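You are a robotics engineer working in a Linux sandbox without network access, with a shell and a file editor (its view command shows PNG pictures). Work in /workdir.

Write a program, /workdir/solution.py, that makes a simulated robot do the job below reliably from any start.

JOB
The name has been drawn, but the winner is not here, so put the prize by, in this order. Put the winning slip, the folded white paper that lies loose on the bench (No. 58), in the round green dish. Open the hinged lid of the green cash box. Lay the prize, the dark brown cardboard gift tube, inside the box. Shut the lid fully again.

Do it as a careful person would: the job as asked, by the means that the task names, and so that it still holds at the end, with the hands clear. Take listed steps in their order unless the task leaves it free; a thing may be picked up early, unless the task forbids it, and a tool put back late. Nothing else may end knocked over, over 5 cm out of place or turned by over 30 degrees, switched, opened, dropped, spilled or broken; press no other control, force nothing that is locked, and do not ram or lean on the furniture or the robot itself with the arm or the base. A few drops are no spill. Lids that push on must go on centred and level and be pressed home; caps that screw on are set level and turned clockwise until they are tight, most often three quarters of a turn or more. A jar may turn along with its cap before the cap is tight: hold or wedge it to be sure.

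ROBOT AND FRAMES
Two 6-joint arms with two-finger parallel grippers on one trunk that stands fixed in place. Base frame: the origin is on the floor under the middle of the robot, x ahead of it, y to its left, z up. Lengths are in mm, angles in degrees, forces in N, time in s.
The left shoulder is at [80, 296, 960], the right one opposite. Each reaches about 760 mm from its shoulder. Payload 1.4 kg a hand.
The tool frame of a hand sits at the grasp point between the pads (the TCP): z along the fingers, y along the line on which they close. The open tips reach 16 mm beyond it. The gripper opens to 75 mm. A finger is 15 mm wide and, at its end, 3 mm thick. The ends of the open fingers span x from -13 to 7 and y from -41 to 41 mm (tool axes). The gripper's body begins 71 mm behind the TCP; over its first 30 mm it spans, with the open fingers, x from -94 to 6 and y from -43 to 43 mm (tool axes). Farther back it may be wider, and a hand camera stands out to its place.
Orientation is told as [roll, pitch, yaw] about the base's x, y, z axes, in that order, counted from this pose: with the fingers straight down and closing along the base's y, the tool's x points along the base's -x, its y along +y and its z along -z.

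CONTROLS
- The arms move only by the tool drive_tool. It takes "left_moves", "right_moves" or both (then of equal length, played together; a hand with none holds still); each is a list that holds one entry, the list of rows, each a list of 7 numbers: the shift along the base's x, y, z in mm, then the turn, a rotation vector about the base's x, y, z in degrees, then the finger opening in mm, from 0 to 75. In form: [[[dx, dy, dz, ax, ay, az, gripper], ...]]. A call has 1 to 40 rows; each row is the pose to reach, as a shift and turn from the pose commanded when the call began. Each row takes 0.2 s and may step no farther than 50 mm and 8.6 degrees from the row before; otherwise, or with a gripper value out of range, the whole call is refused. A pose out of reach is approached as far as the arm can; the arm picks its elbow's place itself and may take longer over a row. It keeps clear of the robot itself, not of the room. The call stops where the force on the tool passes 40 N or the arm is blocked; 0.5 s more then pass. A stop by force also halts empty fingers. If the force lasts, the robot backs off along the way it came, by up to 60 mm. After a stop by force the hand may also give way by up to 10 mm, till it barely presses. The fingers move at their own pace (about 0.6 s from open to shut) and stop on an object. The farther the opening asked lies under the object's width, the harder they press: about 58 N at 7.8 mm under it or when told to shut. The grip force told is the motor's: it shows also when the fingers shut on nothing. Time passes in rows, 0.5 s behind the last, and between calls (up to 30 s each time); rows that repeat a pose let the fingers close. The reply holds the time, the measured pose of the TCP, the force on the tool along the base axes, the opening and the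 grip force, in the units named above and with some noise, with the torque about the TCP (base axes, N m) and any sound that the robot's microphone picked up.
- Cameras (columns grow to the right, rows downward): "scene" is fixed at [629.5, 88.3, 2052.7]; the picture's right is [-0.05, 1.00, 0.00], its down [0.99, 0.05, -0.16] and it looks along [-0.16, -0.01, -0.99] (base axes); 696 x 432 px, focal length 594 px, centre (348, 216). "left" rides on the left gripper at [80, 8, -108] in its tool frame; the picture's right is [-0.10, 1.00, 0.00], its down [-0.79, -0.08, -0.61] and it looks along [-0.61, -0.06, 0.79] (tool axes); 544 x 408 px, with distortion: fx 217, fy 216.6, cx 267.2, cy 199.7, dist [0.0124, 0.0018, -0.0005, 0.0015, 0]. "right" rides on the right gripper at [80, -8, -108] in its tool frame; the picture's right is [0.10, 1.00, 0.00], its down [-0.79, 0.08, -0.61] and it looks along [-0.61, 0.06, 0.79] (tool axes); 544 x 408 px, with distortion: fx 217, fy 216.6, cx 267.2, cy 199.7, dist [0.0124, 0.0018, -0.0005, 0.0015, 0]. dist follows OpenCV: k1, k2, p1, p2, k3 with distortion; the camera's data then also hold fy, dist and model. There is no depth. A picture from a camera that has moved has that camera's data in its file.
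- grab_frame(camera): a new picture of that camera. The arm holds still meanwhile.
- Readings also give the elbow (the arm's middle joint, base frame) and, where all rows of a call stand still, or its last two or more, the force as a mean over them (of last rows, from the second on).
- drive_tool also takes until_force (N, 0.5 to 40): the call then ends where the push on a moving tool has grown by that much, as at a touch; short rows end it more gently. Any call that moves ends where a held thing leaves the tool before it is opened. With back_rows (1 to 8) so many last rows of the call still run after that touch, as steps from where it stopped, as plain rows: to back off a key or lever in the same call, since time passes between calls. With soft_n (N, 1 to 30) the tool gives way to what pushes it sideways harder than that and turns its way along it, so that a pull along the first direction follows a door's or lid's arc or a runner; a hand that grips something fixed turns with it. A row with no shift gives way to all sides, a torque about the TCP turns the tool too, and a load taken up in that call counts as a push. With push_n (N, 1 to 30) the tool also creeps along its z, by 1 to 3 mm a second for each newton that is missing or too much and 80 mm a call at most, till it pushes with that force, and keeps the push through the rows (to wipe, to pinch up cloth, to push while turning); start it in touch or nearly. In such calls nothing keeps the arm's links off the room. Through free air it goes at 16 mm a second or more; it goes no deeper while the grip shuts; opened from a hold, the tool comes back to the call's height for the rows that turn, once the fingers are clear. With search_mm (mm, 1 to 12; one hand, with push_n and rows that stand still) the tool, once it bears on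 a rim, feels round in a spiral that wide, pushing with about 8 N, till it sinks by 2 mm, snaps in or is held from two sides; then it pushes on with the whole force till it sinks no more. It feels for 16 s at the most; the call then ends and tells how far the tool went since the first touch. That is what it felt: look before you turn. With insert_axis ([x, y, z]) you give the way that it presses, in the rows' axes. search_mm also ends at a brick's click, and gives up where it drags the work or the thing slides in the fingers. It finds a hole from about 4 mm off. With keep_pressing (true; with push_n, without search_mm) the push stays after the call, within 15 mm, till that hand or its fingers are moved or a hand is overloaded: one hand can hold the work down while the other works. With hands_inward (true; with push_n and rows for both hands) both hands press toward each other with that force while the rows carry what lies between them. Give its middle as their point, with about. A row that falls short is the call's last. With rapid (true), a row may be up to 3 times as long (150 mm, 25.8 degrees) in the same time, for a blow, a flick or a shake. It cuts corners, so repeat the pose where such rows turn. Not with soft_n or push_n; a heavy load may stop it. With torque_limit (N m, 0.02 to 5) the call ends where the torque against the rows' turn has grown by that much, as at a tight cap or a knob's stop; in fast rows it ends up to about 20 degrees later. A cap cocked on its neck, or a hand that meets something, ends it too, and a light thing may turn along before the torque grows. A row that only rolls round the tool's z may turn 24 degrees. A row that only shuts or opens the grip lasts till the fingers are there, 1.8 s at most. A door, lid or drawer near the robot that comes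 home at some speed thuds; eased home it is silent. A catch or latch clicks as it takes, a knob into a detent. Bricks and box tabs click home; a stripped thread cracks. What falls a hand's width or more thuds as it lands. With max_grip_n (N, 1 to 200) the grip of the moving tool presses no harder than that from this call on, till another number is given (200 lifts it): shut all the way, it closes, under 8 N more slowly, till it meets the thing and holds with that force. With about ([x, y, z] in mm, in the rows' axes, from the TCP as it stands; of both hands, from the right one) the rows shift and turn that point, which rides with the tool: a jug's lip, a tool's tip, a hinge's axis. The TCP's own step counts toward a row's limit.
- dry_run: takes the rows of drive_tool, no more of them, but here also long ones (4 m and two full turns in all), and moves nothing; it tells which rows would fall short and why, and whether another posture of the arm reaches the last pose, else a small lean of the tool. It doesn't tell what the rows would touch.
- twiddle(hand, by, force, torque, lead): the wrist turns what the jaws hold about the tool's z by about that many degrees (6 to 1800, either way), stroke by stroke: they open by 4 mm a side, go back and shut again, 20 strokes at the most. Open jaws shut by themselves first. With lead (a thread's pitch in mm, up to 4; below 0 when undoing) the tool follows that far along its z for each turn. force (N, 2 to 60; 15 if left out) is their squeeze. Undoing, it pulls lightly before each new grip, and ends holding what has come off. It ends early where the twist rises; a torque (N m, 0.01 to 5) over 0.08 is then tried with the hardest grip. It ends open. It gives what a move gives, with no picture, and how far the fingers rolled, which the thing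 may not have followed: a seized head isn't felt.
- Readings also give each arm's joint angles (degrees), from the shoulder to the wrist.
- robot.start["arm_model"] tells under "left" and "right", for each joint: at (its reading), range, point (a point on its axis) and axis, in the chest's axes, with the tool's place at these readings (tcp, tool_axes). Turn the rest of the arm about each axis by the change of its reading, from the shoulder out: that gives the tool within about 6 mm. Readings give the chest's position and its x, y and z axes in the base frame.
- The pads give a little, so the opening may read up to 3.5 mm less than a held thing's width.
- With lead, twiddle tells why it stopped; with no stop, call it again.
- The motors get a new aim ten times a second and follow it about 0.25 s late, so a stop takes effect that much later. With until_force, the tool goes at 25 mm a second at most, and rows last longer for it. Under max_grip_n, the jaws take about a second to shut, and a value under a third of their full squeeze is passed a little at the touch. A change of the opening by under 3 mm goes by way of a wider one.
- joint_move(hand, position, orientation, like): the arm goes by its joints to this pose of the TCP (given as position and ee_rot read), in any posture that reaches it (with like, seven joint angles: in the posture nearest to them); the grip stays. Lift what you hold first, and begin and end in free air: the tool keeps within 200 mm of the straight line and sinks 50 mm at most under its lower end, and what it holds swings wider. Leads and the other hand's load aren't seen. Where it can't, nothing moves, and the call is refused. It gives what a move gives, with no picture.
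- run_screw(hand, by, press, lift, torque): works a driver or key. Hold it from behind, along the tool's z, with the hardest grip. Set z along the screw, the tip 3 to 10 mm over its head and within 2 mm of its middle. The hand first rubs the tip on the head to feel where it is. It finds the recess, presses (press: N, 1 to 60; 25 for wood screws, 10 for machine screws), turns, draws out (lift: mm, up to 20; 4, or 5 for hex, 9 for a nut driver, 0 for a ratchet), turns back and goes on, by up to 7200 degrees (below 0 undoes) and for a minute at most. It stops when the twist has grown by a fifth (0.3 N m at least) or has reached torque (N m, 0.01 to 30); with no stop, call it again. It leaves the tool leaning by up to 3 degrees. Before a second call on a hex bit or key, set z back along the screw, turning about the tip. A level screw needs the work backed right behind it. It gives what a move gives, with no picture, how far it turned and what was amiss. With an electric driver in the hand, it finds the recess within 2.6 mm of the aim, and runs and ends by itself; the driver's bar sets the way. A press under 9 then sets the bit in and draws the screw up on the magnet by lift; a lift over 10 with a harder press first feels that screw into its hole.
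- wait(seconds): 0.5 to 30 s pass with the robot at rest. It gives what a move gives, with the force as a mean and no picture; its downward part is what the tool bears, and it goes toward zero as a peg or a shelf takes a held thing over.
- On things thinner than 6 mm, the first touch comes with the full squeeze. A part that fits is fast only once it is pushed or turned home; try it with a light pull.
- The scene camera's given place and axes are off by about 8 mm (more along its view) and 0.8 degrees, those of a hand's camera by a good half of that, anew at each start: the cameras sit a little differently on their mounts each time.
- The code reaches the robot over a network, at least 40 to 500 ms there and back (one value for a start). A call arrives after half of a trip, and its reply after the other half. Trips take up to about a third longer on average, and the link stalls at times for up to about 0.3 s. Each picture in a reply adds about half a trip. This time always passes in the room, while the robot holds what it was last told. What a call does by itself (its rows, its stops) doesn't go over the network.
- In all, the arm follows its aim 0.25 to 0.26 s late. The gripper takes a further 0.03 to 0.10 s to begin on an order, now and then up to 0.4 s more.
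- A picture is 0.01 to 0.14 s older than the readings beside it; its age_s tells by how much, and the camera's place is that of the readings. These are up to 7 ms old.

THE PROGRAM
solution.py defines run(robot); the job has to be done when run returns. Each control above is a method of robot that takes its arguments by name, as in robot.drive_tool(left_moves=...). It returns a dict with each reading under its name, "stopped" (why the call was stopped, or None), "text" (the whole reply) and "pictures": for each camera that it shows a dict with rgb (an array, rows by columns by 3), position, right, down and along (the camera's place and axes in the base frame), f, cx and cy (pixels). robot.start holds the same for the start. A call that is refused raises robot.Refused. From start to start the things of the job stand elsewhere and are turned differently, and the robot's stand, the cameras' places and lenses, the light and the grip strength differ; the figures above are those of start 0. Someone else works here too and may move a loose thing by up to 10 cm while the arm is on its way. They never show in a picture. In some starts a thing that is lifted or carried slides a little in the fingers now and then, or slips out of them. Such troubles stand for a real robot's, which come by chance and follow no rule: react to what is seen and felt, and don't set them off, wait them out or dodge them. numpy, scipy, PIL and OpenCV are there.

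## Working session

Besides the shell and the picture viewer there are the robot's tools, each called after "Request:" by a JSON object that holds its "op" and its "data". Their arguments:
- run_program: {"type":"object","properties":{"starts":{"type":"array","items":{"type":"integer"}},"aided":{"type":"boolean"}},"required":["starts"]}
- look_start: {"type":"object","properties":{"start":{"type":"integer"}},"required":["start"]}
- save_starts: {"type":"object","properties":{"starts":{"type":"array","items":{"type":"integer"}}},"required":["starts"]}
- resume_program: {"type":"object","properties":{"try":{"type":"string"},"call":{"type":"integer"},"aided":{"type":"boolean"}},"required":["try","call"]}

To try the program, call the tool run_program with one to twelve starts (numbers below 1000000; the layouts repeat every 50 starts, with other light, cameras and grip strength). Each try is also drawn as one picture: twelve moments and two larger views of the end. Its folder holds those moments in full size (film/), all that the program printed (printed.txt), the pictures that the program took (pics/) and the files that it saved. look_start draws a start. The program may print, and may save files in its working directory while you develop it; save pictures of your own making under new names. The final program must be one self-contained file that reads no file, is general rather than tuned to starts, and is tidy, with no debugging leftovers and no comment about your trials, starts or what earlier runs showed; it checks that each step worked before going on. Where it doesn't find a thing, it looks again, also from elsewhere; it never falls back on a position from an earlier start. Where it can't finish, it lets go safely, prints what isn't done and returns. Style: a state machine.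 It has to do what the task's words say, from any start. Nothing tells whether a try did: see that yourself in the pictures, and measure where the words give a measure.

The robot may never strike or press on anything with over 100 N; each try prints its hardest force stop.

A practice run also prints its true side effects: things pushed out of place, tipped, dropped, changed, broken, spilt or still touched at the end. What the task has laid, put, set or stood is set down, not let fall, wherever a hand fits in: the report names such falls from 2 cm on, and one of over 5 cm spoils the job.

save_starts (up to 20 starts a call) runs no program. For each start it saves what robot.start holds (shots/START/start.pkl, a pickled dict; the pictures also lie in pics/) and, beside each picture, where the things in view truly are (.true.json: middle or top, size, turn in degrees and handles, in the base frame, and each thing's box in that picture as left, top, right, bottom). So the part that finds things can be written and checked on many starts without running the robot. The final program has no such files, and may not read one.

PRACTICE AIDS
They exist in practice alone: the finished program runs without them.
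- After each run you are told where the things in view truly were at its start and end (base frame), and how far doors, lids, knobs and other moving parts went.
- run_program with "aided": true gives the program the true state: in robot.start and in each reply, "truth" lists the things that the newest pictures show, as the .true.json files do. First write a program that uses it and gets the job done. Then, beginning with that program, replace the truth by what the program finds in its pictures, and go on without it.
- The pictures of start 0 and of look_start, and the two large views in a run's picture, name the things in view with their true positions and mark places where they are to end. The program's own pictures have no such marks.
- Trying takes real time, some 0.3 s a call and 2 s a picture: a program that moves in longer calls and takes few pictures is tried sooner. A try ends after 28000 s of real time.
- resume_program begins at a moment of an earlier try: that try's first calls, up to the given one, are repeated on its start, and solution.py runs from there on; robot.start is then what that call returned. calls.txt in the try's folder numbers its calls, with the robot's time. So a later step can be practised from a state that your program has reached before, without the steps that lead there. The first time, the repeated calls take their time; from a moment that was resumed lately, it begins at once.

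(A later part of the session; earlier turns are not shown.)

```bash
cd /workdir && cat src/e_job.py; cat dev/head.py dev/mk.sh dev/p.sh dev/q.sh
```

```text
# ----------------------------------------------------------------- the job

PARKED = np.array([50.0, 122, 100, 85, 0, 0])
LOOKOUTS = [np.array([azimuth, 95.0, 76, 85, 0, 0]) for azimuth in (-20, -45, 10)]
BOX_SHIFTS = sorted((vec(x, y, 0) for x in range(-160, 41, 40) for y in range(-100, 101, 50)),
                    key=np.linalg.norm)
LID_CHOICES = (ByHandle, FAIR), (ByTab, TIGHT), (ByHandle, TIGHT), (ByHandleAslant, 0), (ByTab, 0)
BOX_DRAG, LID_SAG = 13.0, 14.0
MOST_SETBACKS, MOST_STEPS = 12, 120


class Job:
    """The state machine: each state does one step and gives the next state."""

    def __init__(self, robot):
        self.robot = robot
        self.hands = [Hand(robot, name) for name in ('left', 'right')]
        self.scene = View(robot.start['pictures']['scene'])
        self.bench = Bench(self.scene)
        self.spots = self.bench.spots
        self.hand = self.way_out = None
        self.thing = self.transfer = self.target = self.box_goal = self.box_home = None
        self.slip_in_dish = self.tube_in_box = self.lid_home = False

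    def run(self):
        state, setbacks = self.get_ready, 0
        for _ in range(MOST_STEPS):
            trace('STATE', state.__name__)  #DEV
            try:
                state = state()
            except (Setback, self.robot.Refused) as trouble:
                print(f'Setback in {state.__name__}: {trouble}')
                state, setbacks = self.recover, setbacks + 1
            if state is None:
                print('Done: the slip is in the dish and the tube is shut in the box.')
                return
            if setbacks > MOST_SETBACKS:
                break
        self.give_up()

    # States

    def get_ready(self):
        """Raise the arms over the bench and learn how far off their readings are."""
        for hand in self.hands:
            if hand.pose.at[2] < BENCH + 100:
                hand.follow([hand.pose.turned(Y, -15).raised(BENCH + 115 - hand.pose.at[2])], rest=0)
            hand.swing(np.linspace(hand.joints(hand.pose), hand.mirrored(LOOKOUTS[0]), 400))
            hand.look(self.scene)
            hand.swing(np.linspace(hand.joints(hand.pose), hand.mirrored(PARKED), 400))
        return self.survey

    def survey(self):
        """Look at the bench with the arms out of the way."""
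        self.park()
        self.map_bench()
        return self.choose

    def choose(self):
        if not self.slip_in_dish:
            return self.plan_slip
        if not self.tube_in_box:
            return self.plan_tube if self.bench.lid else self.make_room
        if self.bench.lid:
            return self.shut_lid
        if not self.lid_home:
            return self.press_lid
        if apart(self.spots['box'], self.box_home) > 25:
            self.box_goal = self.box_home
            return self.slide_box
        return None

    def plan_slip(self):
        self.thing, self.target = WINNING_SLIP, 'dish'
        sites = Site(self.spots['slip']), target_site('dish', self.spots['dish'])
        self.transfer = plan_transfer(self.bench, WINNING_SLIP, self.hands, sites)
        if not self.transfer:
            raise Setback('no hand can carry the slip to the dish')
        return self.pick

    def plan_tube(self):
        self.thing, self.target = GIFT_TUBE, 'box'
        sites = Site(self.spots['tube']), target_site('box', self.spots['box'])
        self.transfer = plan_transfer(self.bench, GIFT_TUBE, self.hands, sites)
        return self.pick if self.transfer else self.shut_lid

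    def make_room(self):
        """Move the tube or the box if the lid could not be opened or the tube not pass it."""
        tube = self.spots['tube']
        for shift in BOX_SHIFTS:
            spot = plan_tube_spot(self.bench, self.hands, shift)
            trace('   shift', shift, spot)  #DEV
            if spot is tube:
                self.box_goal = self.spots['box'] + shift
                return self.slide_box if shift.any() else self.open_lid
            if spot is not None:
                self.thing, self.target = GIFT_TUBE, 'bench'
                self.transfer = plan_transfer(self.bench, GIFT_TUBE, self.hands, (Site(tube), Site(spot)))
                if self.transfer:
                    return self.pick
        raise Setback('no hand can carry the tube to the box')

    def pick(self):
        thing, (hand, grip, (planned, _), (slant, _)) = self.thing, self.transfer
        hand.opening = thing.opening
        view = self.travel(hand, thing.grip_pose(planned, *grip, *slant).raised(HOVER))
        del self.spots[thing.name]
        self.note(thing.name, thing.find(view, partial(self.may_lie, thing.name, around=planned)))
        seen = self.spots[thing.name]
        trace('   seen', seen, 'planned', planned)  #DEV
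        spot = vec(*seen[:2], planned[2] + wrapped(seen[2] - planned[2], 180))
        pose = thing.grip_pose(spot, *grip, *slant)
        room = self.bench.room(hand, pose, thing.opening, self.bench.lid, thing.name, touching=True)
        if room < 0 or (abs(spot - planned) > 25).any():
            return self.choose
        self.way_out = pose.raised(HOVER)
        hand.ease(pose.raised([42, 12, 0]))
        hand.close(thing.force)
        balls = np.array(thing.balls)
        hand.load = np.c_[pose.inward(placed(spot, balls[:, :3])), balls[:, 3]]
        del self.spots[thing.name]
        self.withdraw()
        self.check_hold()
        return self.lay

    def lay(self):
        hand, thing, target = self.hand, self.thing, self.target
        site = target_site(target, self.spots.get(target, self.transfer.spots[1]))
        plan = plan_transfer(self.bench, thing, [hand], [site], self.transfer.grip)
        if not plan:
            raise Setback(f'the {thing.name} cannot be laid there')
        pose = thing.grip_pose(plan.spots[0], *plan.grip, *plan.slants[0]).raised(site.floor)
        view = self.travel(hand, pose.raised(HOVER))
        self.check_hold()
        if self.has_moved(target, view):
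            return self.lay
        self.way_out = pose.raised(HOVER)
        hand.ease(pose.raised([55, 30, 10, 0]))
        hand.open(thing.opening - 10)
        hand.load = NO_LOAD
        self.withdraw()
        spot = thing.find(hand.look(self.scene), partial(self.may_lie, thing.name, around=site.spot))
        if spot is not None:
            self.note(thing.name, spot)
        return self.survey

    def open_lid(self):
        self.lid_home = False
        hand, track = self.reach_lid(plan_lid(self.bench, self.hands, LID_CHOICES))
        self.sweep(track, 0, track.pinched_from)
        self.pinch_lid(track)
        if track.pinched_from:
            self.sweep(track, track.pinched_from, WIDE_OPEN)
        else:
            self.sweep(track, self.unlatch(track), WIDE_OPEN, lift=LID_SAG)
        hand.open(track.opening)
        self.withdraw()
        return self.survey

    def shut_lid(self):
        hand, track = self.reach_lid(plan_lid(self.bench, self.hands, LID_CHOICES))
        self.pinch_lid(track)
        hand.heard_click = False
        self.sweep(track, WIDE_OPEN, track.pinched_from)
        hand.open(track.opening)
        self.sweep(track, track.pinched_from, track.lowest)
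        self.withdraw()
        self.lid_home = hand.heard_click
        return self.survey

    def press_lid(self):
        """Press on a lid whose catch was not heard to take."""
        hand, track = self.reach_lid(plan_lid(self.bench, self.hands, LID_CHOICES))
        self.sweep(track, 0, -8)
        self.lid_home = hand.pose.at[2] < track.pose(0.0).at[2] + 5
        self.way_out = track.pose(0.0, STAND_OFF)
        self.withdraw()
        return self.survey

    def slide_box(self):
        hand, here, there = self.reach_lid(plan_slide(self.bench, self.hands, self.box_goal))
        self.pinch_lid(here)
        self.way_out = None
        change = here.pose(0.0).change_to(there.pose(0.0))
        change[:3] += BOX_DRAG * unit(change[:3])
        hand.ease(here.pose(0.0).moved(np.outer([0.7, 1], change)))
        hand.follow([hand.pose])
        hand.open(there.opening)
        self.spots['box'], self.way_out = there.box, there.pose(0.0, STAND_OFF)
        self.withdraw()
        return self.survey

    def recover(self):
        """Get clear after a setback; what is still held goes back onto the bench."""
        if self.hand and self.feels_load():
            self.withdraw()
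            self.target = 'bench'
            self.transfer = self.transfer._replace(spots=self.transfer.spots[:1] * 2)
            return self.lay
        if self.hand:
            self.let_go()
            with suppress(Setback):
                self.locate_box(self.look_from_above())
        return self.survey

    def give_up(self):
        for step in (self.set_down, self.let_go, self.park) if self.hand else ():
            with suppress(Setback, self.robot.Refused):
                step()
        for done, step in ((self.slip_in_dish, 'the slip is not in the dish'),
                           (self.tube_in_box, 'the tube is not in the box'),
                           (self.lid_home, 'the lid has not been shut over the tube')):
            if not done:
                print(f'Not done: {step}.')

    # Seeing

    def look_from_above(self):
        self.scene = View(self.robot.grab_frame(camera='scene')['pictures']['scene'])
        for hand in self.hands:
            centres, radii, _ = hand.balls(hand.pose, hand.reading('opening'))
            self.scene.hide(centres, radii + 15)
        return copy.copy(self.scene)

    def map_bench(self):
        view = self.look_from_above()
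        box, lid = self.locate_box(view)
        known = view.hidden | grown(view.outline(box_shape(lid), box), 2)
        view.hidden = view.hidden | known & ~(view.outline(BOX_MOUTH, box) & (lid > 0))
        wanted = [('dish', find_dish, DISH)]
        wanted += [('tube', find_tube, TUBE)] * (not self.tube_in_box)
        wanted += [('slip', find_slip, SLIP)] * (not self.slip_in_dish)
        for name, find, shape in wanted:
            spot = self.spots.get(name)
            if spot is None or view.hidden[view.outline(shape, spot)].mean() < 0.25:
                spot = find(view, partial(self.may_lie, name))
            self.note(name, self.look_around(name, find) if spot is None else spot)
            known |= view.outline(shape, self.spots[name])
        view.hidden = grown(known, 4)
        self.bench.map_clutter(view)
        trace('   spots', self.spots, self.bench.lid)  #DEV

    def locate_box(self, view):
        box, lid = find_box(view, self.spots.get('box'), (0.0, WIDE_OPEN))
        self.note('box', box)
        self.bench.lid = lid
        if self.box_home is None:
            self.box_home = box
        return box, lid

    def may_lie(self, name, point, around=None):
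        """Whether a thing can lie at this point: on the bench and within a hand's view around a spot."""
        if around is not None and apart(point, around) > 130:
            return False
        if name != 'tube' and slab(within(self.spots['box'], point), (0, 0), (83, 124)) < 0:
            return False
        if name == 'slip' and not self.thing and apart(point, self.spots['dish']) < 60:
            return False
        return 5 < point[0] - self.bench.edge < 400 and abs(point[1]) < 620

    def look_around(self, name, find):
        """Search with the hands' cameras for what the scene picture does not show."""
        for posture, hand in product(LOOKOUTS, self.hands):
            pose = hand.pose_at(hand.mirrored(posture))
            if self.bench.room(hand, pose, hand.opening, self.bench.lid) > AMPLE:
                spot = find(self.travel(hand, pose), partial(self.may_lie, name))
                self.park()
                if spot is not None:
                    return spot
        return None

    def note(self, name, spot):
        if spot is None:
            raise Setback(f'the {name} is not seen')
        self.spots[name] = spot
        if name == 'slip':
            self.slip_in_dish = apart(placed(spot, 7 * X), self.spots['dish']) < 45
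        elif name == 'tube':
            self.tube_in_box = (abs(within(self.spots['box'], placed(spot, TUBE[0]))) < (90, 131, 99)).all()

    def has_moved(self, name, view):
        """Look whether the dish or the box still stands where it stood."""
        if name == 'bench':
            return False
        before = self.spots[name]
        if name == 'dish':
            spot = find_dish(view, near(before, 150))
            self.note(name, find_dish(self.look_from_above(), near(before, 150)) if spot is None else spot)
            trace('   dish again', self.spots[name], before)  #DEV
            return apart(self.spots[name], before) > 10
        self.note(name, find_box(self.look_from_above(), before, [self.bench.lid])[0])
        trace('   box again', self.spots[name], before)  #DEV
        return (abs(self.spots[name] - before) > (5, 5, 3)).any()

    def feels_load(self):
        thinnest, widest = self.thing.widths if self.thing else (0, 0)
        return len(self.hand.load) and thinnest < self.hand.reading('opening') < widest

    def check_hold(self):
        if not self.feels_load():
            raise Setback(f'the {self.thing.name} is not in the hand')

    # Moving

    def park(self):
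        if self.hand:
            self.hand.swing(self.bench.route(self.hand, self.hand.mirrored(PARKED)))
            self.hand = None

    def travel(self, hand, pose):
        if hand is not self.hand:
            self.park()
        self.hand = hand
        hand.swing(self.bench.route(hand, hand.joints(pose)))
        return hand.look(self.scene)

    def withdraw(self):
        way_out, self.way_out = self.way_out, None
        if way_out:
            self.hand.follow([way_out], step=12)

    def set_down(self):
        hand = self.hand
        if self.feels_load() and hand.pose.at[0] > self.bench.edge + 30:
            self.way_out = hand.pose
            hand.follow([hand.pose.raised(BENCH + 25 - hand.pose.at[2])], step=8, until_force=15)

    def let_go(self):
        self.hand.load = NO_LOAD
        self.hand.open(max(self.hand.opening, 50))
        self.withdraw()

    def reach_lid(self, plan):
        """Bring the planned hand to the lid; gives the plan back."""
        if not plan:
            raise Setback('no hand can reach the lid')
        hand, track = plan[:2]
        lid, hand.opening = self.bench.lid, track.opening
        if self.has_moved('box', self.travel(hand, track.pose(lid, STAND_OFF))):
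            raise Setback('the box is not where it was')
        self.way_out = track.pose(lid, STAND_OFF)
        hand.ease(track.approach(lid))
        return plan

    def pinch_lid(self, track):
        self.hand.open(track.opening - 20)
        if not 2.5 < self.hand.close(track.force) < 20:
            raise Setback('the fingers missed the lid')

    def unlatch(self, track):
        """Pull the handle straight up until the catch lets go; gives the lid's angle then."""
        start = self.hand.pose
        for pull in range(20, 70, 7):
            self.hand.follow([start.raised(pull)], step=10)
            rise = self.hand.pose.at[2] - start.at[2]
            if rise > 9:
                lids = np.arange(50.0)
                heights = track.pose(lids).at[:, 2]
                return np.interp(rise, heights - heights[0], lids)
        raise Setback('the lid does not come up')

    def sweep(self, track, first, last, lift=0.0):
        """Follow the track between two angles of the lid, at first aiming higher by lift."""
        if first != last:
            self.way_out = None
            shares = np.linspace(0, 1, int(abs(last - first) / 3) + 2)[1:]
            self.hand.follow(track.pose(first + shares * (last - first)).raised(lift * (1 - shares) ** 2))
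            self.way_out, self.bench.lid = track.pose(last, STAND_OFF), max(last, 0.0)


def run(robot):
    Job(robot).run()


# DEV
import pickle, time
np.set_printoptions(precision=1, suppress=True, linewidth=220)
LOG = []
import builtins
OUT = []
def print(*a): OUT.append(' '.join(map(str, a)))
def trace(*a):
    print(*a)
    if a[0] == 'STATE': LOG.append(('state', a[1]))
def trace_move(h, aim, n):
    rep = h.reply
    extra = [l for l in rep['text'].split('\n') if not l.startswith(('t:', 'left_', 'right_', 'chest', 'left joints', 'right joints'))]
    print(f'{Spy.n:3d}', h.name[0], 't', rep['t'], 'rows', n, 'aim', aim.at.round(), 'err', h.pose.at - aim.at, turn_between(aim.axes, h.pose.axes), 'F', h.reading('force').round(),
          'open', h.reading('opening'), h.reading('grasp_force'), 'slack', round(slack(h.joints(h.pose))), rep['stopped'] or '', extra or '')
class Spy:
    n = 0
    resumed = False
    def __init__(s, r):
        s.r = r; s.start = r.start; s.Refused = r.Refused
        if len(r.start.get('pictures') or {}) < 3 or r.start['t'] > 1:
            Spy.resumed = True
            rows = [[[0, 0, 0, 0, 0, 0, 75]] * 3]
            s.start = dict(r.drive_tool(left_moves=rows, right_moves=rows))
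            s.start['pictures'] = {c: r.grab_frame(camera=c)['pictures'][c] for c in ('left', 'right', 'scene')}
            Spy.n = 4
        LOG.append(('start', s.start))
    def drive_tool(s, **k):
        rep = s.r.drive_tool(**k); Spy.n += 1; LOG.append(('go', rep, k)); return rep
    def grab_frame(s, camera):
        rep = s.r.grab_frame(camera=camera); Spy.n += 1
        j = Spy.job
        LOG.append((camera, rep, dict(n=Spy.n, spots=dict(j.spots), lid=j.bench.lid, edge=j.bench.edge, hands={h.name: {k: v for k, v in vars(h).items() if k not in ('robot', 'aim')} for h in j.hands})))
        T = [(t['name'], t.get('now', t.get('centre')), t.get('yaw', t.get('pivot'))) for t in rep.get('truth') or [] if t['name'] in ('cash box lid', 'gift tube', 'entry slip', 'green dish') and t.get('centre', [0])[0] < 780]
        print(f'{Spy.n:3d}', 'grab', camera, *T)
        return rep
def run(robot):
    t = time.process_time()
    try:
        Spy.job = Job(Spy(robot)); Spy.job.slip_in_dish = Spy.resumed; Spy.job.run()
    finally:
        print('cpu', time.process_time() - t)
        open('trace.txt', 'w').write('\n'.join(OUT) + '\n')
        builtins.print('\n'.join(l for l in OUT if l.startswith(('Setback', 'Done', 'Not done'))))
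        pickle.dump(LOG, open('log.pkl', 'wb'))
MOST_SETBACKS, MOST_STEPS = 3, 36
cd /workdir; cat src/*.py dev/head.py $@ > solution.py
# compact print of a run
sed -E "s/\('green dish'[^)]*\)//; s/np.float(64|32)//g; s/array//g; s/\.0([],)])/\1/g; s/'entry slip'/S/; s/'cash box lid'/L/; s/'gift tube'/T/; s/, None//g; s/ +/ /g; s/\[ /[/g" runs/$1/trace.txt
# q.sh RUN STATEREGEX : lines of these states only, compact
sh dev/p.sh $1 | awk -v pat="$2" '/^STATE/{f=($2 ~ pat)} f' | grep -vE "rated|lid fits|route| off| again|grab scene" | awk '/ plan /{n++; if(n>1) next} !/ plan /{n=0} 1' | sed -E 's/\(S, \[[^]]*\]\) //; s/ t [0-9.]+ rows/ n/' | cut -c1-170
```

Request:
{"op": "run_program", "data": {"starts": [16,17,27,44], "aided": true}}

```text
start 16: the program ran to its end; ended at 316 s after 122 calls; force stops 0; side effects: cash box was pushed out of place; picture: runs/014_start16/film.png
truly, at the start (base frame, mm): entry slip middle [482.0, -80.0, 918.0], its own corners [[458.0, -85.0, 910.0], [470.0, -90.0, 939.0], [479.0, -65.0, 939.0], [467.0, -61.0, 910.0]], 61% lying open; green dish middle [576.0, -132.0, 922.0], turned -88.0 degrees; cash box lid middle [561.0, 260.0, 986.0], turned to -0.0 degrees (shut 0.0, open 105.0); gift tube middle [421.0, 204.0, 930.0], turned 96.0 degrees; cash box middle [559.0, 260.0, 936.0], turned 87.0 degrees; narrow sheath middle [555.0, -354.0, 919.0], turned -99.0 degrees; yellow note middle [646.0, -324.0, 919.0], its own corners [[611.0, -278.0, 910.0], [620.0, -377.0, 910.0], [681.0, -372.0, 910.0], [672.0, -272.0, 910.0]], 94% lying open; yellow note middle [500.0, 550.0, 910.0], its own corners [[454.0, 595.0, 910.0], [472.0, 492.0, 910.0], [547.0, 505.0, 910.0], [528.0, 608.0, 910.0]], 100% lying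 open; short sheath middle [703.0, -349.0, 918.0], turned 99.0 degrees; yellow note middle [696.0, -176.0, 910.0], its own corners [[668.0, -118.0, 910.0], [650.0, -221.0, 910.0], [724.0, -234.0, 910.0], [743.0, -131.0, 911.0]], 100% lying open; curved sheath middle [524.0, -630.0, 926.0], turned -79.0 degrees
truly, at the end (base frame, mm): entry slip middle [571.0, -125.0, 922.0], its own corners [[559.0, -104.0, 915.0], [556.0, -123.0, 944.0], [581.0, -117.0, 944.0], [585.0, -103.0, 914.0]], 64% lying open; green dish middle [576.0, -132.0, 922.0], turned -88.0 degrees; cash box lid middle [511.0, 220.0, 986.0], turned to -0.0 degrees (shut 0.0, open 105.0); gift tube middle [483.0, 468.0, 930.0], turned -143.0 degrees; yellow note middle [499.0, 550.0, 910.0], its own corners [[452.0, 595.0, 910.0], [472.0, 491.0, 910.0], [547.0, 506.0, 910.0], [527.0, 609.0, 910.0]], 100% lying open; cash box middle [508.0, 220.0, 936.0], turned 88.0 degrees; yellow note middle [500.0, 700.0, 910.0], its own corners [[484.0, 761.0, 910.0], [446.0, 668.0, 910.0], [517.0, 639.0, 910.0], [554.0, 732.0, 910.0]], 100% lying open; narrow sheath middle [555.0, -354.0, 919.0], turned -99.0 degrees
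truly, parts that move: cash box lid turns from 0 (shut) to 105 (open) degrees: -0 at the start, -0 to 0.4 on the way, -0 at the end
Setback in open_lid: the lid does not come up
Setback in open_lid: the fingers missed the lid
Setback in open_lid: the fingers missed the lid
Not done: the tube is not in the box.
Not done: the lid has not been shut over the tube.

start 17: the program ran to its end; ended at 328 s after 131 calls; force stops 0; side effects: cash box was pushed out of place; picture: runs/014_start17/film.png
truly, at the start (base frame, mm): entry slip middle [432.0, 20.0, 918.0], its own corners [[408.0, 15.0, 910.0], [420.0, 10.0, 939.0], [429.0, 35.0, 939.0], [417.0, 39.0, 910.0]], 61% lying open; green dish middle [446.0, -81.0, 922.0], turned -95.0 degrees; cash box lid middle [670.0, 212.0, 986.0], turned to -0.0 degrees (shut 0.0, open 105.0); gift tube middle [491.0, 440.0, 930.0], turned -155.0 degrees; narrow sheath middle [505.0, -254.0, 919.0], turned -99.0 degrees; yellow note middle [596.0, -224.0, 919.0], its own corners [[561.0, -178.0, 910.0], [570.0, -277.0, 910.0], [631.0, -272.0, 910.0], [622.0, -172.0, 910.0]], 94% lying open; curved sheath middle [474.0, -530.0, 926.0], turned -79.0 degrees; short sheath middle [653.0, -249.0, 918.0], turned 99.0 degrees; cash box middle [668.0, 212.0, 936.0], turned 85.0 degrees; yellow note middle [646.0, -76.0, 910.0], its own corners [[618.0, -18.0, 910.0], [600.0, -121.0, 910.0], [674.0, -134.0, 910.0], [693.0, -31.0, 911.0]], 100% lying open; russet sheath middle [645.0, -484.0, 919.0], turned -90.0 degrees; yellow note middle [450.0, 650.0, 910.0], its own corners [[404.0, 695.0, 910.0], [422.0, 592.0, 910.0], [497.0, 605.0, 910.0], [478.0, 708.0, 910.0]], 100% lying open
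truly, at the end (base frame, mm): entry slip middle [439.0, -68.0, 923.0], its own corners [[416.0, -57.0, 914.0], [429.0, -76.0, 948.0], [449.0, -59.0, 948.0], [437.0, -42.0, 914.0]], 59% lying open; green dish middle [446.0, -81.0, 922.0], turned -95.0 degrees; cash box lid middle [539.0, 146.0, 986.0], turned to -0.0 degrees (shut 0.0, open 105.0); gift tube middle [540.0, 139.0, 934.0], turned 96.0 degrees; cash box top [537.0, 146.0, 914.0], turned 82.0 degrees; curved sheath middle [474.0, -530.0, 926.0], turned -79.0 degrees; yellow note middle [450.0, 650.0, 910.0], its own corners [[404.0, 695.0, 910.0], [422.0, 592.0, 910.0], [497.0, 605.0, 910.0], [478.0, 708.0, 910.0]], 100% lying open; narrow sheath middle [505.0, -254.0, 919.0], turned -99.0 degrees
truly, parts that move: cash box lid turns from 0 (shut) to 105 (open) degrees: -0 at the start, -0 to 105 on the way, -0 at the end
Setback in open_lid: the right arm stopped short: None
Setback in open_lid: the fingers missed the lid
Setback in survey: the right arm stopped short: None
Setback in shut_lid: the right arm stopped short: stopped in row 37 (right hand): the held thing left the tool; the commanded pose is now the measured one
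Not done: the lid has not been shut over the tube.

start 27: the program ran to its end; ended at 418 s after 133 calls; force stops 0; side effects: cash box was pushed out of place; picture: runs/014_start27/film.png
truly, at the start (base frame, mm): entry slip middle [432.0, -280.0, 918.0], its own corners [[408.0, -285.0, 910.0], [420.0, -290.0, 939.0], [429.0, -265.0, 939.0], [417.0, -261.0, 910.0]], 61% lying open; green dish middle [466.0, -398.0, 922.0], turned 90.0 degrees; cash box lid middle [675.0, -75.0, 986.0], turned to -0.0 degrees (shut 0.0, open 105.0); gift tube middle [489.0, 171.0, 930.0], turned 21.0 degrees; yellow note middle [450.0, 350.0, 910.0], its own corners [[404.0, 395.0, 910.0], [422.0, 292.0, 910.0], [497.0, 305.0, 910.0], [478.0, 408.0, 910.0]], 100% lying open; yellow note middle [450.0, 500.0, 910.0], its own corners [[434.0, 561.0, 910.0], [396.0, 468.0, 910.0], [467.0, 439.0, 910.0], [504.0, 532.0, 910.0]], 100% lying open; yellow note middle [646.0, -376.0, 910.0], its own corners [[618.0, -318.0, 910.0], [600.0, -421.0, 910.0], [674.0, -434.0, 910.0], [693.0, -331.0, 911.0]], 100% lying open; narrow sheath middle [505.0, -554.0, 919.0], turned -99.0 degrees; yellow note middle [596.0, -524.0, 919.0], its own corners [[561.0, -478.0, 910.0], [570.0, -577.0, 910.0], [631.0, -572.0, 910.0], [622.0, -472.0, 910.0]], 94% lying open; cash box middle [673.0, -75.0, 936.0], turned 85.0 degrees; yellow note middle [710.0, -287.0, 910.0], its own corners [[683.0, -235.0, 910.0], [687.0, -340.0, 910.0], [738.0, -339.0, 911.0], [734.0, -234.0, 910.0]], 100% lying open
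truly, at the end (base frame, mm): entry slip middle [466.0, -383.0, 923.0], its own corners [[450.0, -361.0, 914.0], [453.0, -390.0, 948.0], [478.0, -383.0, 949.0], [476.0, -358.0, 914.0]], 60% lying open; green dish middle [466.0, -398.0, 922.0], turned 90.0 degrees; cash box lid middle [413.0, 44.0, 1044.0], turned to 105.0 degrees (shut 0.0, open 105.0); gift tube middle [572.0, 260.0, 930.0], turned -6.0 degrees; cash box top [541.0, 27.0, 914.0], turned 83.0 degrees; yellow note middle [450.0, 500.0, 910.0], its own corners [[434.0, 561.0, 910.0], [396.0, 468.0, 910.0], [467.0, 439.0, 910.0], [504.0, 532.0, 910.0]], 100% lying open; yellow note middle [450.0, 350.0, 910.0], its own corners [[404.0, 395.0, 910.0], [422.0, 292.0, 910.0], [497.0, 305.0, 910.0], [478.0, 408.0, 910.0]], 100% lying open; narrow sheath middle [505.0, -554.0, 919.0], turned -99.0 degrees; yellow note middle [596.0, -524.0, 919.0], its own corners [[561.0, -478.0, 910.0], [570.0, -577.0, 910.0], [631.0, -572.0, 910.0], [622.0, -472.0, 910.0]], 94% lying open
truly, parts that move: cash box lid turns from 0 (shut) to 105 (open) degrees: -0 at the start, -0 to 105 on the way, 105 at the end
Setback in pick: the tube is not seen
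Not done: the tube is not in the box.
Not done: the lid has not been shut over the tube.

start 44: the program ran to its end; ended at 354 s after 142 calls; force stops 0; side effects: none; picture: runs/014_start44/film.png
truly, at the start (base frame, mm): entry slip middle [432.0, -30.0, 918.0], its own corners [[408.0, -35.0, 910.0], [420.0, -40.0, 939.0], [429.0, -15.0, 939.0], [417.0, -11.0, 910.0]], 61% lying open; green dish middle [452.0, -123.0, 922.0], turned 85.0 degrees; cash box lid middle [489.0, 177.0, 986.0], turned to -0.0 degrees (shut 0.0, open 105.0); gift tube middle [433.0, 414.0, 930.0], turned 9.0 degrees; cash box middle [487.0, 178.0, 936.0], turned 52.0 degrees; narrow sheath middle [505.0, -304.0, 919.0], turned -99.0 degrees; yellow note middle [596.0, -274.0, 919.0], its own corners [[561.0, -228.0, 910.0], [570.0, -327.0, 910.0], [631.0, -322.0, 910.0], [622.0, -222.0, 910.0]], 94% lying open; yellow note middle [450.0, 600.0, 910.0], its own corners [[404.0, 645.0, 910.0], [422.0, 542.0, 910.0], [497.0, 555.0, 910.0], [478.0, 658.0, 910.0]], 100% lying open; short sheath middle [653.0, -299.0, 918.0], turned 99.0 degrees; yellow note middle [646.0, -126.0, 910.0], its own corners [[618.0, -68.0, 910.0], [600.0, -171.0, 910.0], [674.0, -184.0, 910.0], [693.0, -81.0, 911.0]], 100% lying open; curved sheath middle [474.0, -580.0, 926.0], turned -79.0 degrees
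truly, at the end (base frame, mm): entry slip middle [451.0, -113.0, 923.0], its own corners [[436.0, -93.0, 914.0], [437.0, -110.0, 945.0], [463.0, -107.0, 945.0], [462.0, -91.0, 914.0]], 62% lying open; green dish middle [452.0, -123.0, 922.0], turned 85.0 degrees; cash box lid middle [530.0, 149.0, 986.0], turned to -0.0 degrees (shut 0.0, open 105.0); gift tube middle [433.0, 414.0, 930.0], turned 9.0 degrees; yellow note middle [450.0, 600.0, 910.0], its own corners [[404.0, 645.0, 910.0], [422.0, 542.0, 910.0], [497.0, 555.0, 910.0], [478.0, 658.0, 910.0]], 100% lying open; curved sheath middle [474.0, -580.0, 926.0], turned -79.0 degrees; narrow sheath middle [505.0, -304.0, 919.0], turned -99.0 degrees; yellow note middle [450.0, 750.0, 910.0], its own corners [[434.0, 811.0, 910.0], [396.0, 718.0, 910.0], [467.0, 689.0, 910.0], [504.0, 782.0, 910.0]], 100% lying open
truly, parts that move: cash box lid turns from 0 (shut) to 105 (open) degrees: -0 at the start, -0 to 68.2 on the way, -0 at the end
Setback in open_lid: the lid does not come up
Setback in open_lid: the right arm stopped short: stopped in row 2 (right hand): the held thing left the tool; the commanded pose is now the measured one
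Setback in open_lid: the lid does not come up
Not done: the tube is not in the box.
Not done: the lid has not been shut over the tube.
```

```bash
cd /workdir && sh dev/q.sh 014_start16 'open_lid|slide_box|make_room|recover' | head -90
```

```text
STATE make_room
 plan ['right', 'ByHandle', 90] [-30. 80. 7. -0.] -51.3 -49.5
 shift [0. 0. 0.] None
 plan ['right', 'ByHandle', 90] [-30. 80. 5.6 0.1] 3.1 4.8
 shift [-40. 0. 0.] None
 plan ['right', 'ByHandle', 90] [-30. 80. 7. 0.] -80.6 -78.8
 shift [40. 0. 0.] None
 plan ['right', 'ByHandle', 90] [-30. 80. 7. -0.] 0.9 2.7
 shift [0. -50. 0.] None
 plan ['left', 'ByHandle', -90] [30. -30.9 7. 0.1] -61.0 -59.0
 shift [0. 50. 0.] None
 plan ['right', 'ByHandle', 90] [-29.9 74.6 0.1 0. ] 9.0 10.5
 shift [-40. -50. 0.] [489.3 483.4 36.5]
 plan ['left', (0, 0)] [34.1 -0.1 0. 0. 0. 6.3 0. 0. 0. 0. -0.1 0. ] 12.9 14.0
STATE make_room
 plan ['right', 'ByHandle', 90] [-30. 80. 7. 0.] -51.4 -49.6
 shift [0. 0. 0.] None
 plan ['right', 'ByHandle', 90] [-30. 80. 5.7 -0.2] 3.0 4.8
 shift [-40. 0. 0.] None
 plan ['right', 'ByHandle', 90] [-30. 80. 7. 0.] -80.8 -79.0
 shift [40. 0. 0.] None
 plan ['right', 'ByHandle', 90] [-30. 80. 7. -0.] 0.4 2.2
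 shift [0. -50. 0.] None
 plan ['left', 'ByHandle', -90] [30. -30.6 7. -0.7] -59.5 -57.5
 shift [0. 50. 0.] None
 plan ['right', 'ByHandle', 90] [-29.9 74.5 0.4 0.3] 8.9 10.4
 shift [-40. -50. 0.] [477.1 475.8 -141.8]
STATE slide_box
 plan ['left', -90] [0. 22.7 22.4 -0.3] 11.8 14.1
 46 l n 28 aim [533. 270. 1048.] err [-0.1 -3.3 2.2] [-0. -0.3 0.1] F [-11. -1. -6.] open 35.8 0.1 slack 7 
 47 grab left (L, -0, [473, 264, 964]) (T, [483, 468, 930], -143)
 match [-8.6 4.2 -3.5 0.7 1.3 0.8] agreement 0.88 7116
 49 l n 4 aim [545. 270. 1031.] err [-1.7 -1.7 7.7] [0.5 -0.6 -0.1] F [-0. -1. 2.] open 35.8 0.0 slack 11 
 50 l n 4 aim [553. 271. 1007.] err [-0.8 -1.4 7.8] [0.4 -0.7 -0.1] F [6. -1. 6.] open 35.8 0.1 slack 15 
 51 l n 2 aim [555. 271. 1000.] err [-1.9 -0.9 15.1] [0.2 -1.2 -0. ] F [3. -0. 8.] open 35.8 0.4 slack 16 
 52 l n 3 aim [555. 271. 1000.] err [-4.5 -1.3 11.5] [-0.3 -0.4 0. ] F [-1. 1. 4.] open 17.9 0.6 slack 16 
 53 l n 4 aim [555. 271. 1000.] err [-8.3 -1. 9.8] [-0.2 0.6 0. ] F [-2. 0. 4.] open 7.6 53.4 slack 14 
 54 l n 7 aim [517. 228. 1006.] err [20.9 25.4 4.1] [4.2 -4.1 2.7] F [7. 3. 1.] open 7.5 54.2 slack 27 
 55 l n 6 aim [490. 198. 1002.] err [28.8 28.8 8.2] [5.4 -6.5 3.3] F [7. 4. 2.] open 7.5 54.2 slack 27 
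 56 l n 3 aim [519. 226. 1010.] err [1.5 2.5 0. ] [0.3 -0.2 0.3] F [1. 0. -0.] open 7.5 54.1 slack 27 
 57 l n 3 aim [519. 226. 1010.] err [10.3 1.9 6.4] [0.1 -2.7 0.2] F [2. -1. 1.] open 35.3 0.0 slack 29 
 58 l n 5 aim [493. 220. 1048.] err [2.6 2.9 -8.6] [0.6 0.6 0.1] F [1. 1. -2.] open 35.7 0.1 slack 17 
STATE make_room
 plan ['right', 'ByHandle', 90] [-30. 79.3 1.7 0.5] 5.3 6.9
 shift [0. 0. 0.] None
 plan ['right', 'ByHandle', 90] [-30. 71.4 0.1 0. ] 10.9 12.4
 shift [-40. 0. 0.] [478.9 478. -142.1]
STATE slide_box
 plan ['left', -90] [-0. 29.9 19.2 -0.7] 12.5 14.0
 61 l n 31 aim [512. 233. 1048.] err [-0.5 2.3 3.1] [0. -0.3 0.4] F [-2. 0. -2.] open 35.7 0.1 slack 7 
 62 grab left (L, -0, [449, 225, 964]) (T, [483, 468, 930], -143)
 match [-8. 5.5 -4.1 0.8 1.3 1. ] agreement 0.82 4750
 64 l n 3 aim [523. 233. 1031.] err [-0.3 1.5 7.6] [0.1 -0.7 0.4] F [-0. 0. 1.] open 35.7 0.0 slack 10 
 65 l n 4 aim [528. 231. 1007.] err [-0.6 1.5 6.6] [-0. -0.7 0.5] F [-3. -0. 0.] open 35.7 0.0 slack 14 
 66 l n 2 aim [531. 231. 1000.] err [-2.9 1.1 13.1] [-0.1 -0.9 0.5] F [-1. 1. 5.] open 35.7 0.3 slack 14 
 67 l n 3 aim [531. 231. 1000.] err [-4.6 1.3 9.6] [-0.2 -0.3 0.5] F [-0. 1. 4.] open 15.8 0.7 slack 14 
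 68 l n 4 aim [531. 231. 1000.] err [-7.5 1.4 8.6] [-0.1 0.5 0.6] F [0. 2. 5.] open 7.5 53.9 slack 14 
 69 l n 6 aim [490. 233. 1006.] err [26.5 0.6 4. ] [-0.1 -5.6 -0. ] F [9. -0. 1.] open 7.8 54.0 slack 24 
 70 l n 4 aim [462. 232. 1002.] err [32.5 2.1 7.9] [0.2 -7.6 -0.6] F [5. 1. -1.] open 7.5 54.3 slack 22 
 71 l n 3 aim [494. 234. 1010.] err [2.6 -0.3 0.4] [0.1 -0.6 -0. ] F [0. 1. -1.] open 7.5 53.7 slack 22 
 72 l n 3 aim [494. 234. 1010.] err [8.3 -0.3 5.5] [0. -2.2 -0.2] F [1. -0. -0.] open 35.9 0.1 slack 23 
 73 l n 5 aim [472. 233. 1048.] err [0.6 0.1 -6.3] [0.1 0.5 0.2] F [1. -0. -1.] open 35.5 0.0 slack 12 
STATE make_room
 plan ['right', 'ByHandle', 90] [-29.9 74.6 0.3 0.1] 8.9 10.4
 shift [0. 0. 0.] [476.8 476.2 37.4]
STATE open_lid
 plan ['right', 'ByHandle', 90] [-30. 74.5 0.4 -0.2] 8.9 10.4
 76 r n 30 aim [503. 192. 1046.] err [-0.6 -3. 3.1] [-0.1 0.3 -0.4] F [-8. -5. -2.] open 35.4 0.0 slack 6 
 77 grab right (L, -0, [424, 227, 964]) (T, [483, 468, 930], -143)
 79 r n 3 aim [503. 192. 1026.] err [1.4 0.1 -7.5] [-0.5 0.8 -0.2] F [5. 3. 2.] open 35.4 0.1 slack 13 
 80 r n 2 aim [502. 192. 1017.] err [1.8 0.1 -8.9] [-0.7 1. -0.4] F [7. 5. 0.] open 35.4 0.1 slack 18 
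 81 r n 2 aim [501. 192. 1010.] err [3.1 0.4 -3.8] [-0.1 0.2 -0.4] F [-4. -4. -2.] open 35.4 0.1 slack 20 
 82 r n 3 aim [501. 192. 1010.] err [2.6 1.2 -3.7] [0.2 0.1 -0.3] F [6. 5. 1.] open 15.5 0.1 slack 20 
 83 r n 4 aim [501. 192. 1010.] err [0.5 1. -4.1] [-0. 0.6 0.1] F [-1. -1. -1.] open 7.6 54.7 slack 20 
 84 r n 3 aim [502. 193. 1026.] err [0.9 -1.3 -19.2] [-1.9 1.7 -0.5] F [-6. -4. -4.] open 7.5 54.3 slack 15 
 85 r n 2 aim [502. 193. 1033.] err [1.1 -1.4 -25.9] [-2.5 2.1 -0.6] F [-8. -5. -5.] open 7.5 54.1 slack 13 
 86 r n 2 aim [502. 193. 1040.] err [1.4 -1.7 -32.2] [-2.8 2.3 -0.6] F [-6. -3. -5.] open 7.5 54.0 slack 11 
 87 r n 2 aim [502. 193. 1047.] err [1.5 -2.2 -38.9] [-3.8 2.9 -0.7] F [-8. -4. -6.] open 7.5 53.4 slack 7 
 88 r n 2 aim [502. 193. 1054.] err [0.5 -3.6 -45.3] [-4.6 3.6 -0.8] F [-7. -5. -7.] open 7.5 53.8 slack 5 
 89 r n 2 aim [502. 193. 1061.] err [0.6 -3.3 -51.8] [-5.5 4.5 -0.8] F [-6. -4. -8.] open 7.5 53.5 slack -2 
 90 r n 2 aim [502. 193. 1068.] err [0.2 -3.8 -56.8] [-6.1 5. -0.9] F [-1. -2. -8.] open 7.6 54.5 slack -9 
 91 r n 2 aim [502. 193. 1075.] err [0.1 -4.2 -64. ] [-6.2 5.1 -1.1] F [-3. -3. -6.] open 7.6 54.4 slack -9 ['right hand out of reach, approached as far as the arm can: r
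Setback in open_lid: the lid does not come up
STATE recover
 92 r n 3 aim [502. 189. 1011.] err [2. 4.5 38.2] [4.3 -4. 0.6] F [0. 1. -1.] open 49.3 0.0 slack -13 
 93 r n 4 aim [503. 192. 1046.] err [0.4 5.8 46.8] [5.4 -4.4 0.9] F [7. 6. 2.] open 49.3 0.0 slack 1 
STATE make_room
 plan ['right', 'ByHandle', 90] [-30. 73.5 0.3 -0. ] 9.6 11.0
 shift [0. 0. 0.] [478.3 477.5 -142.7]
STATE open_lid
```

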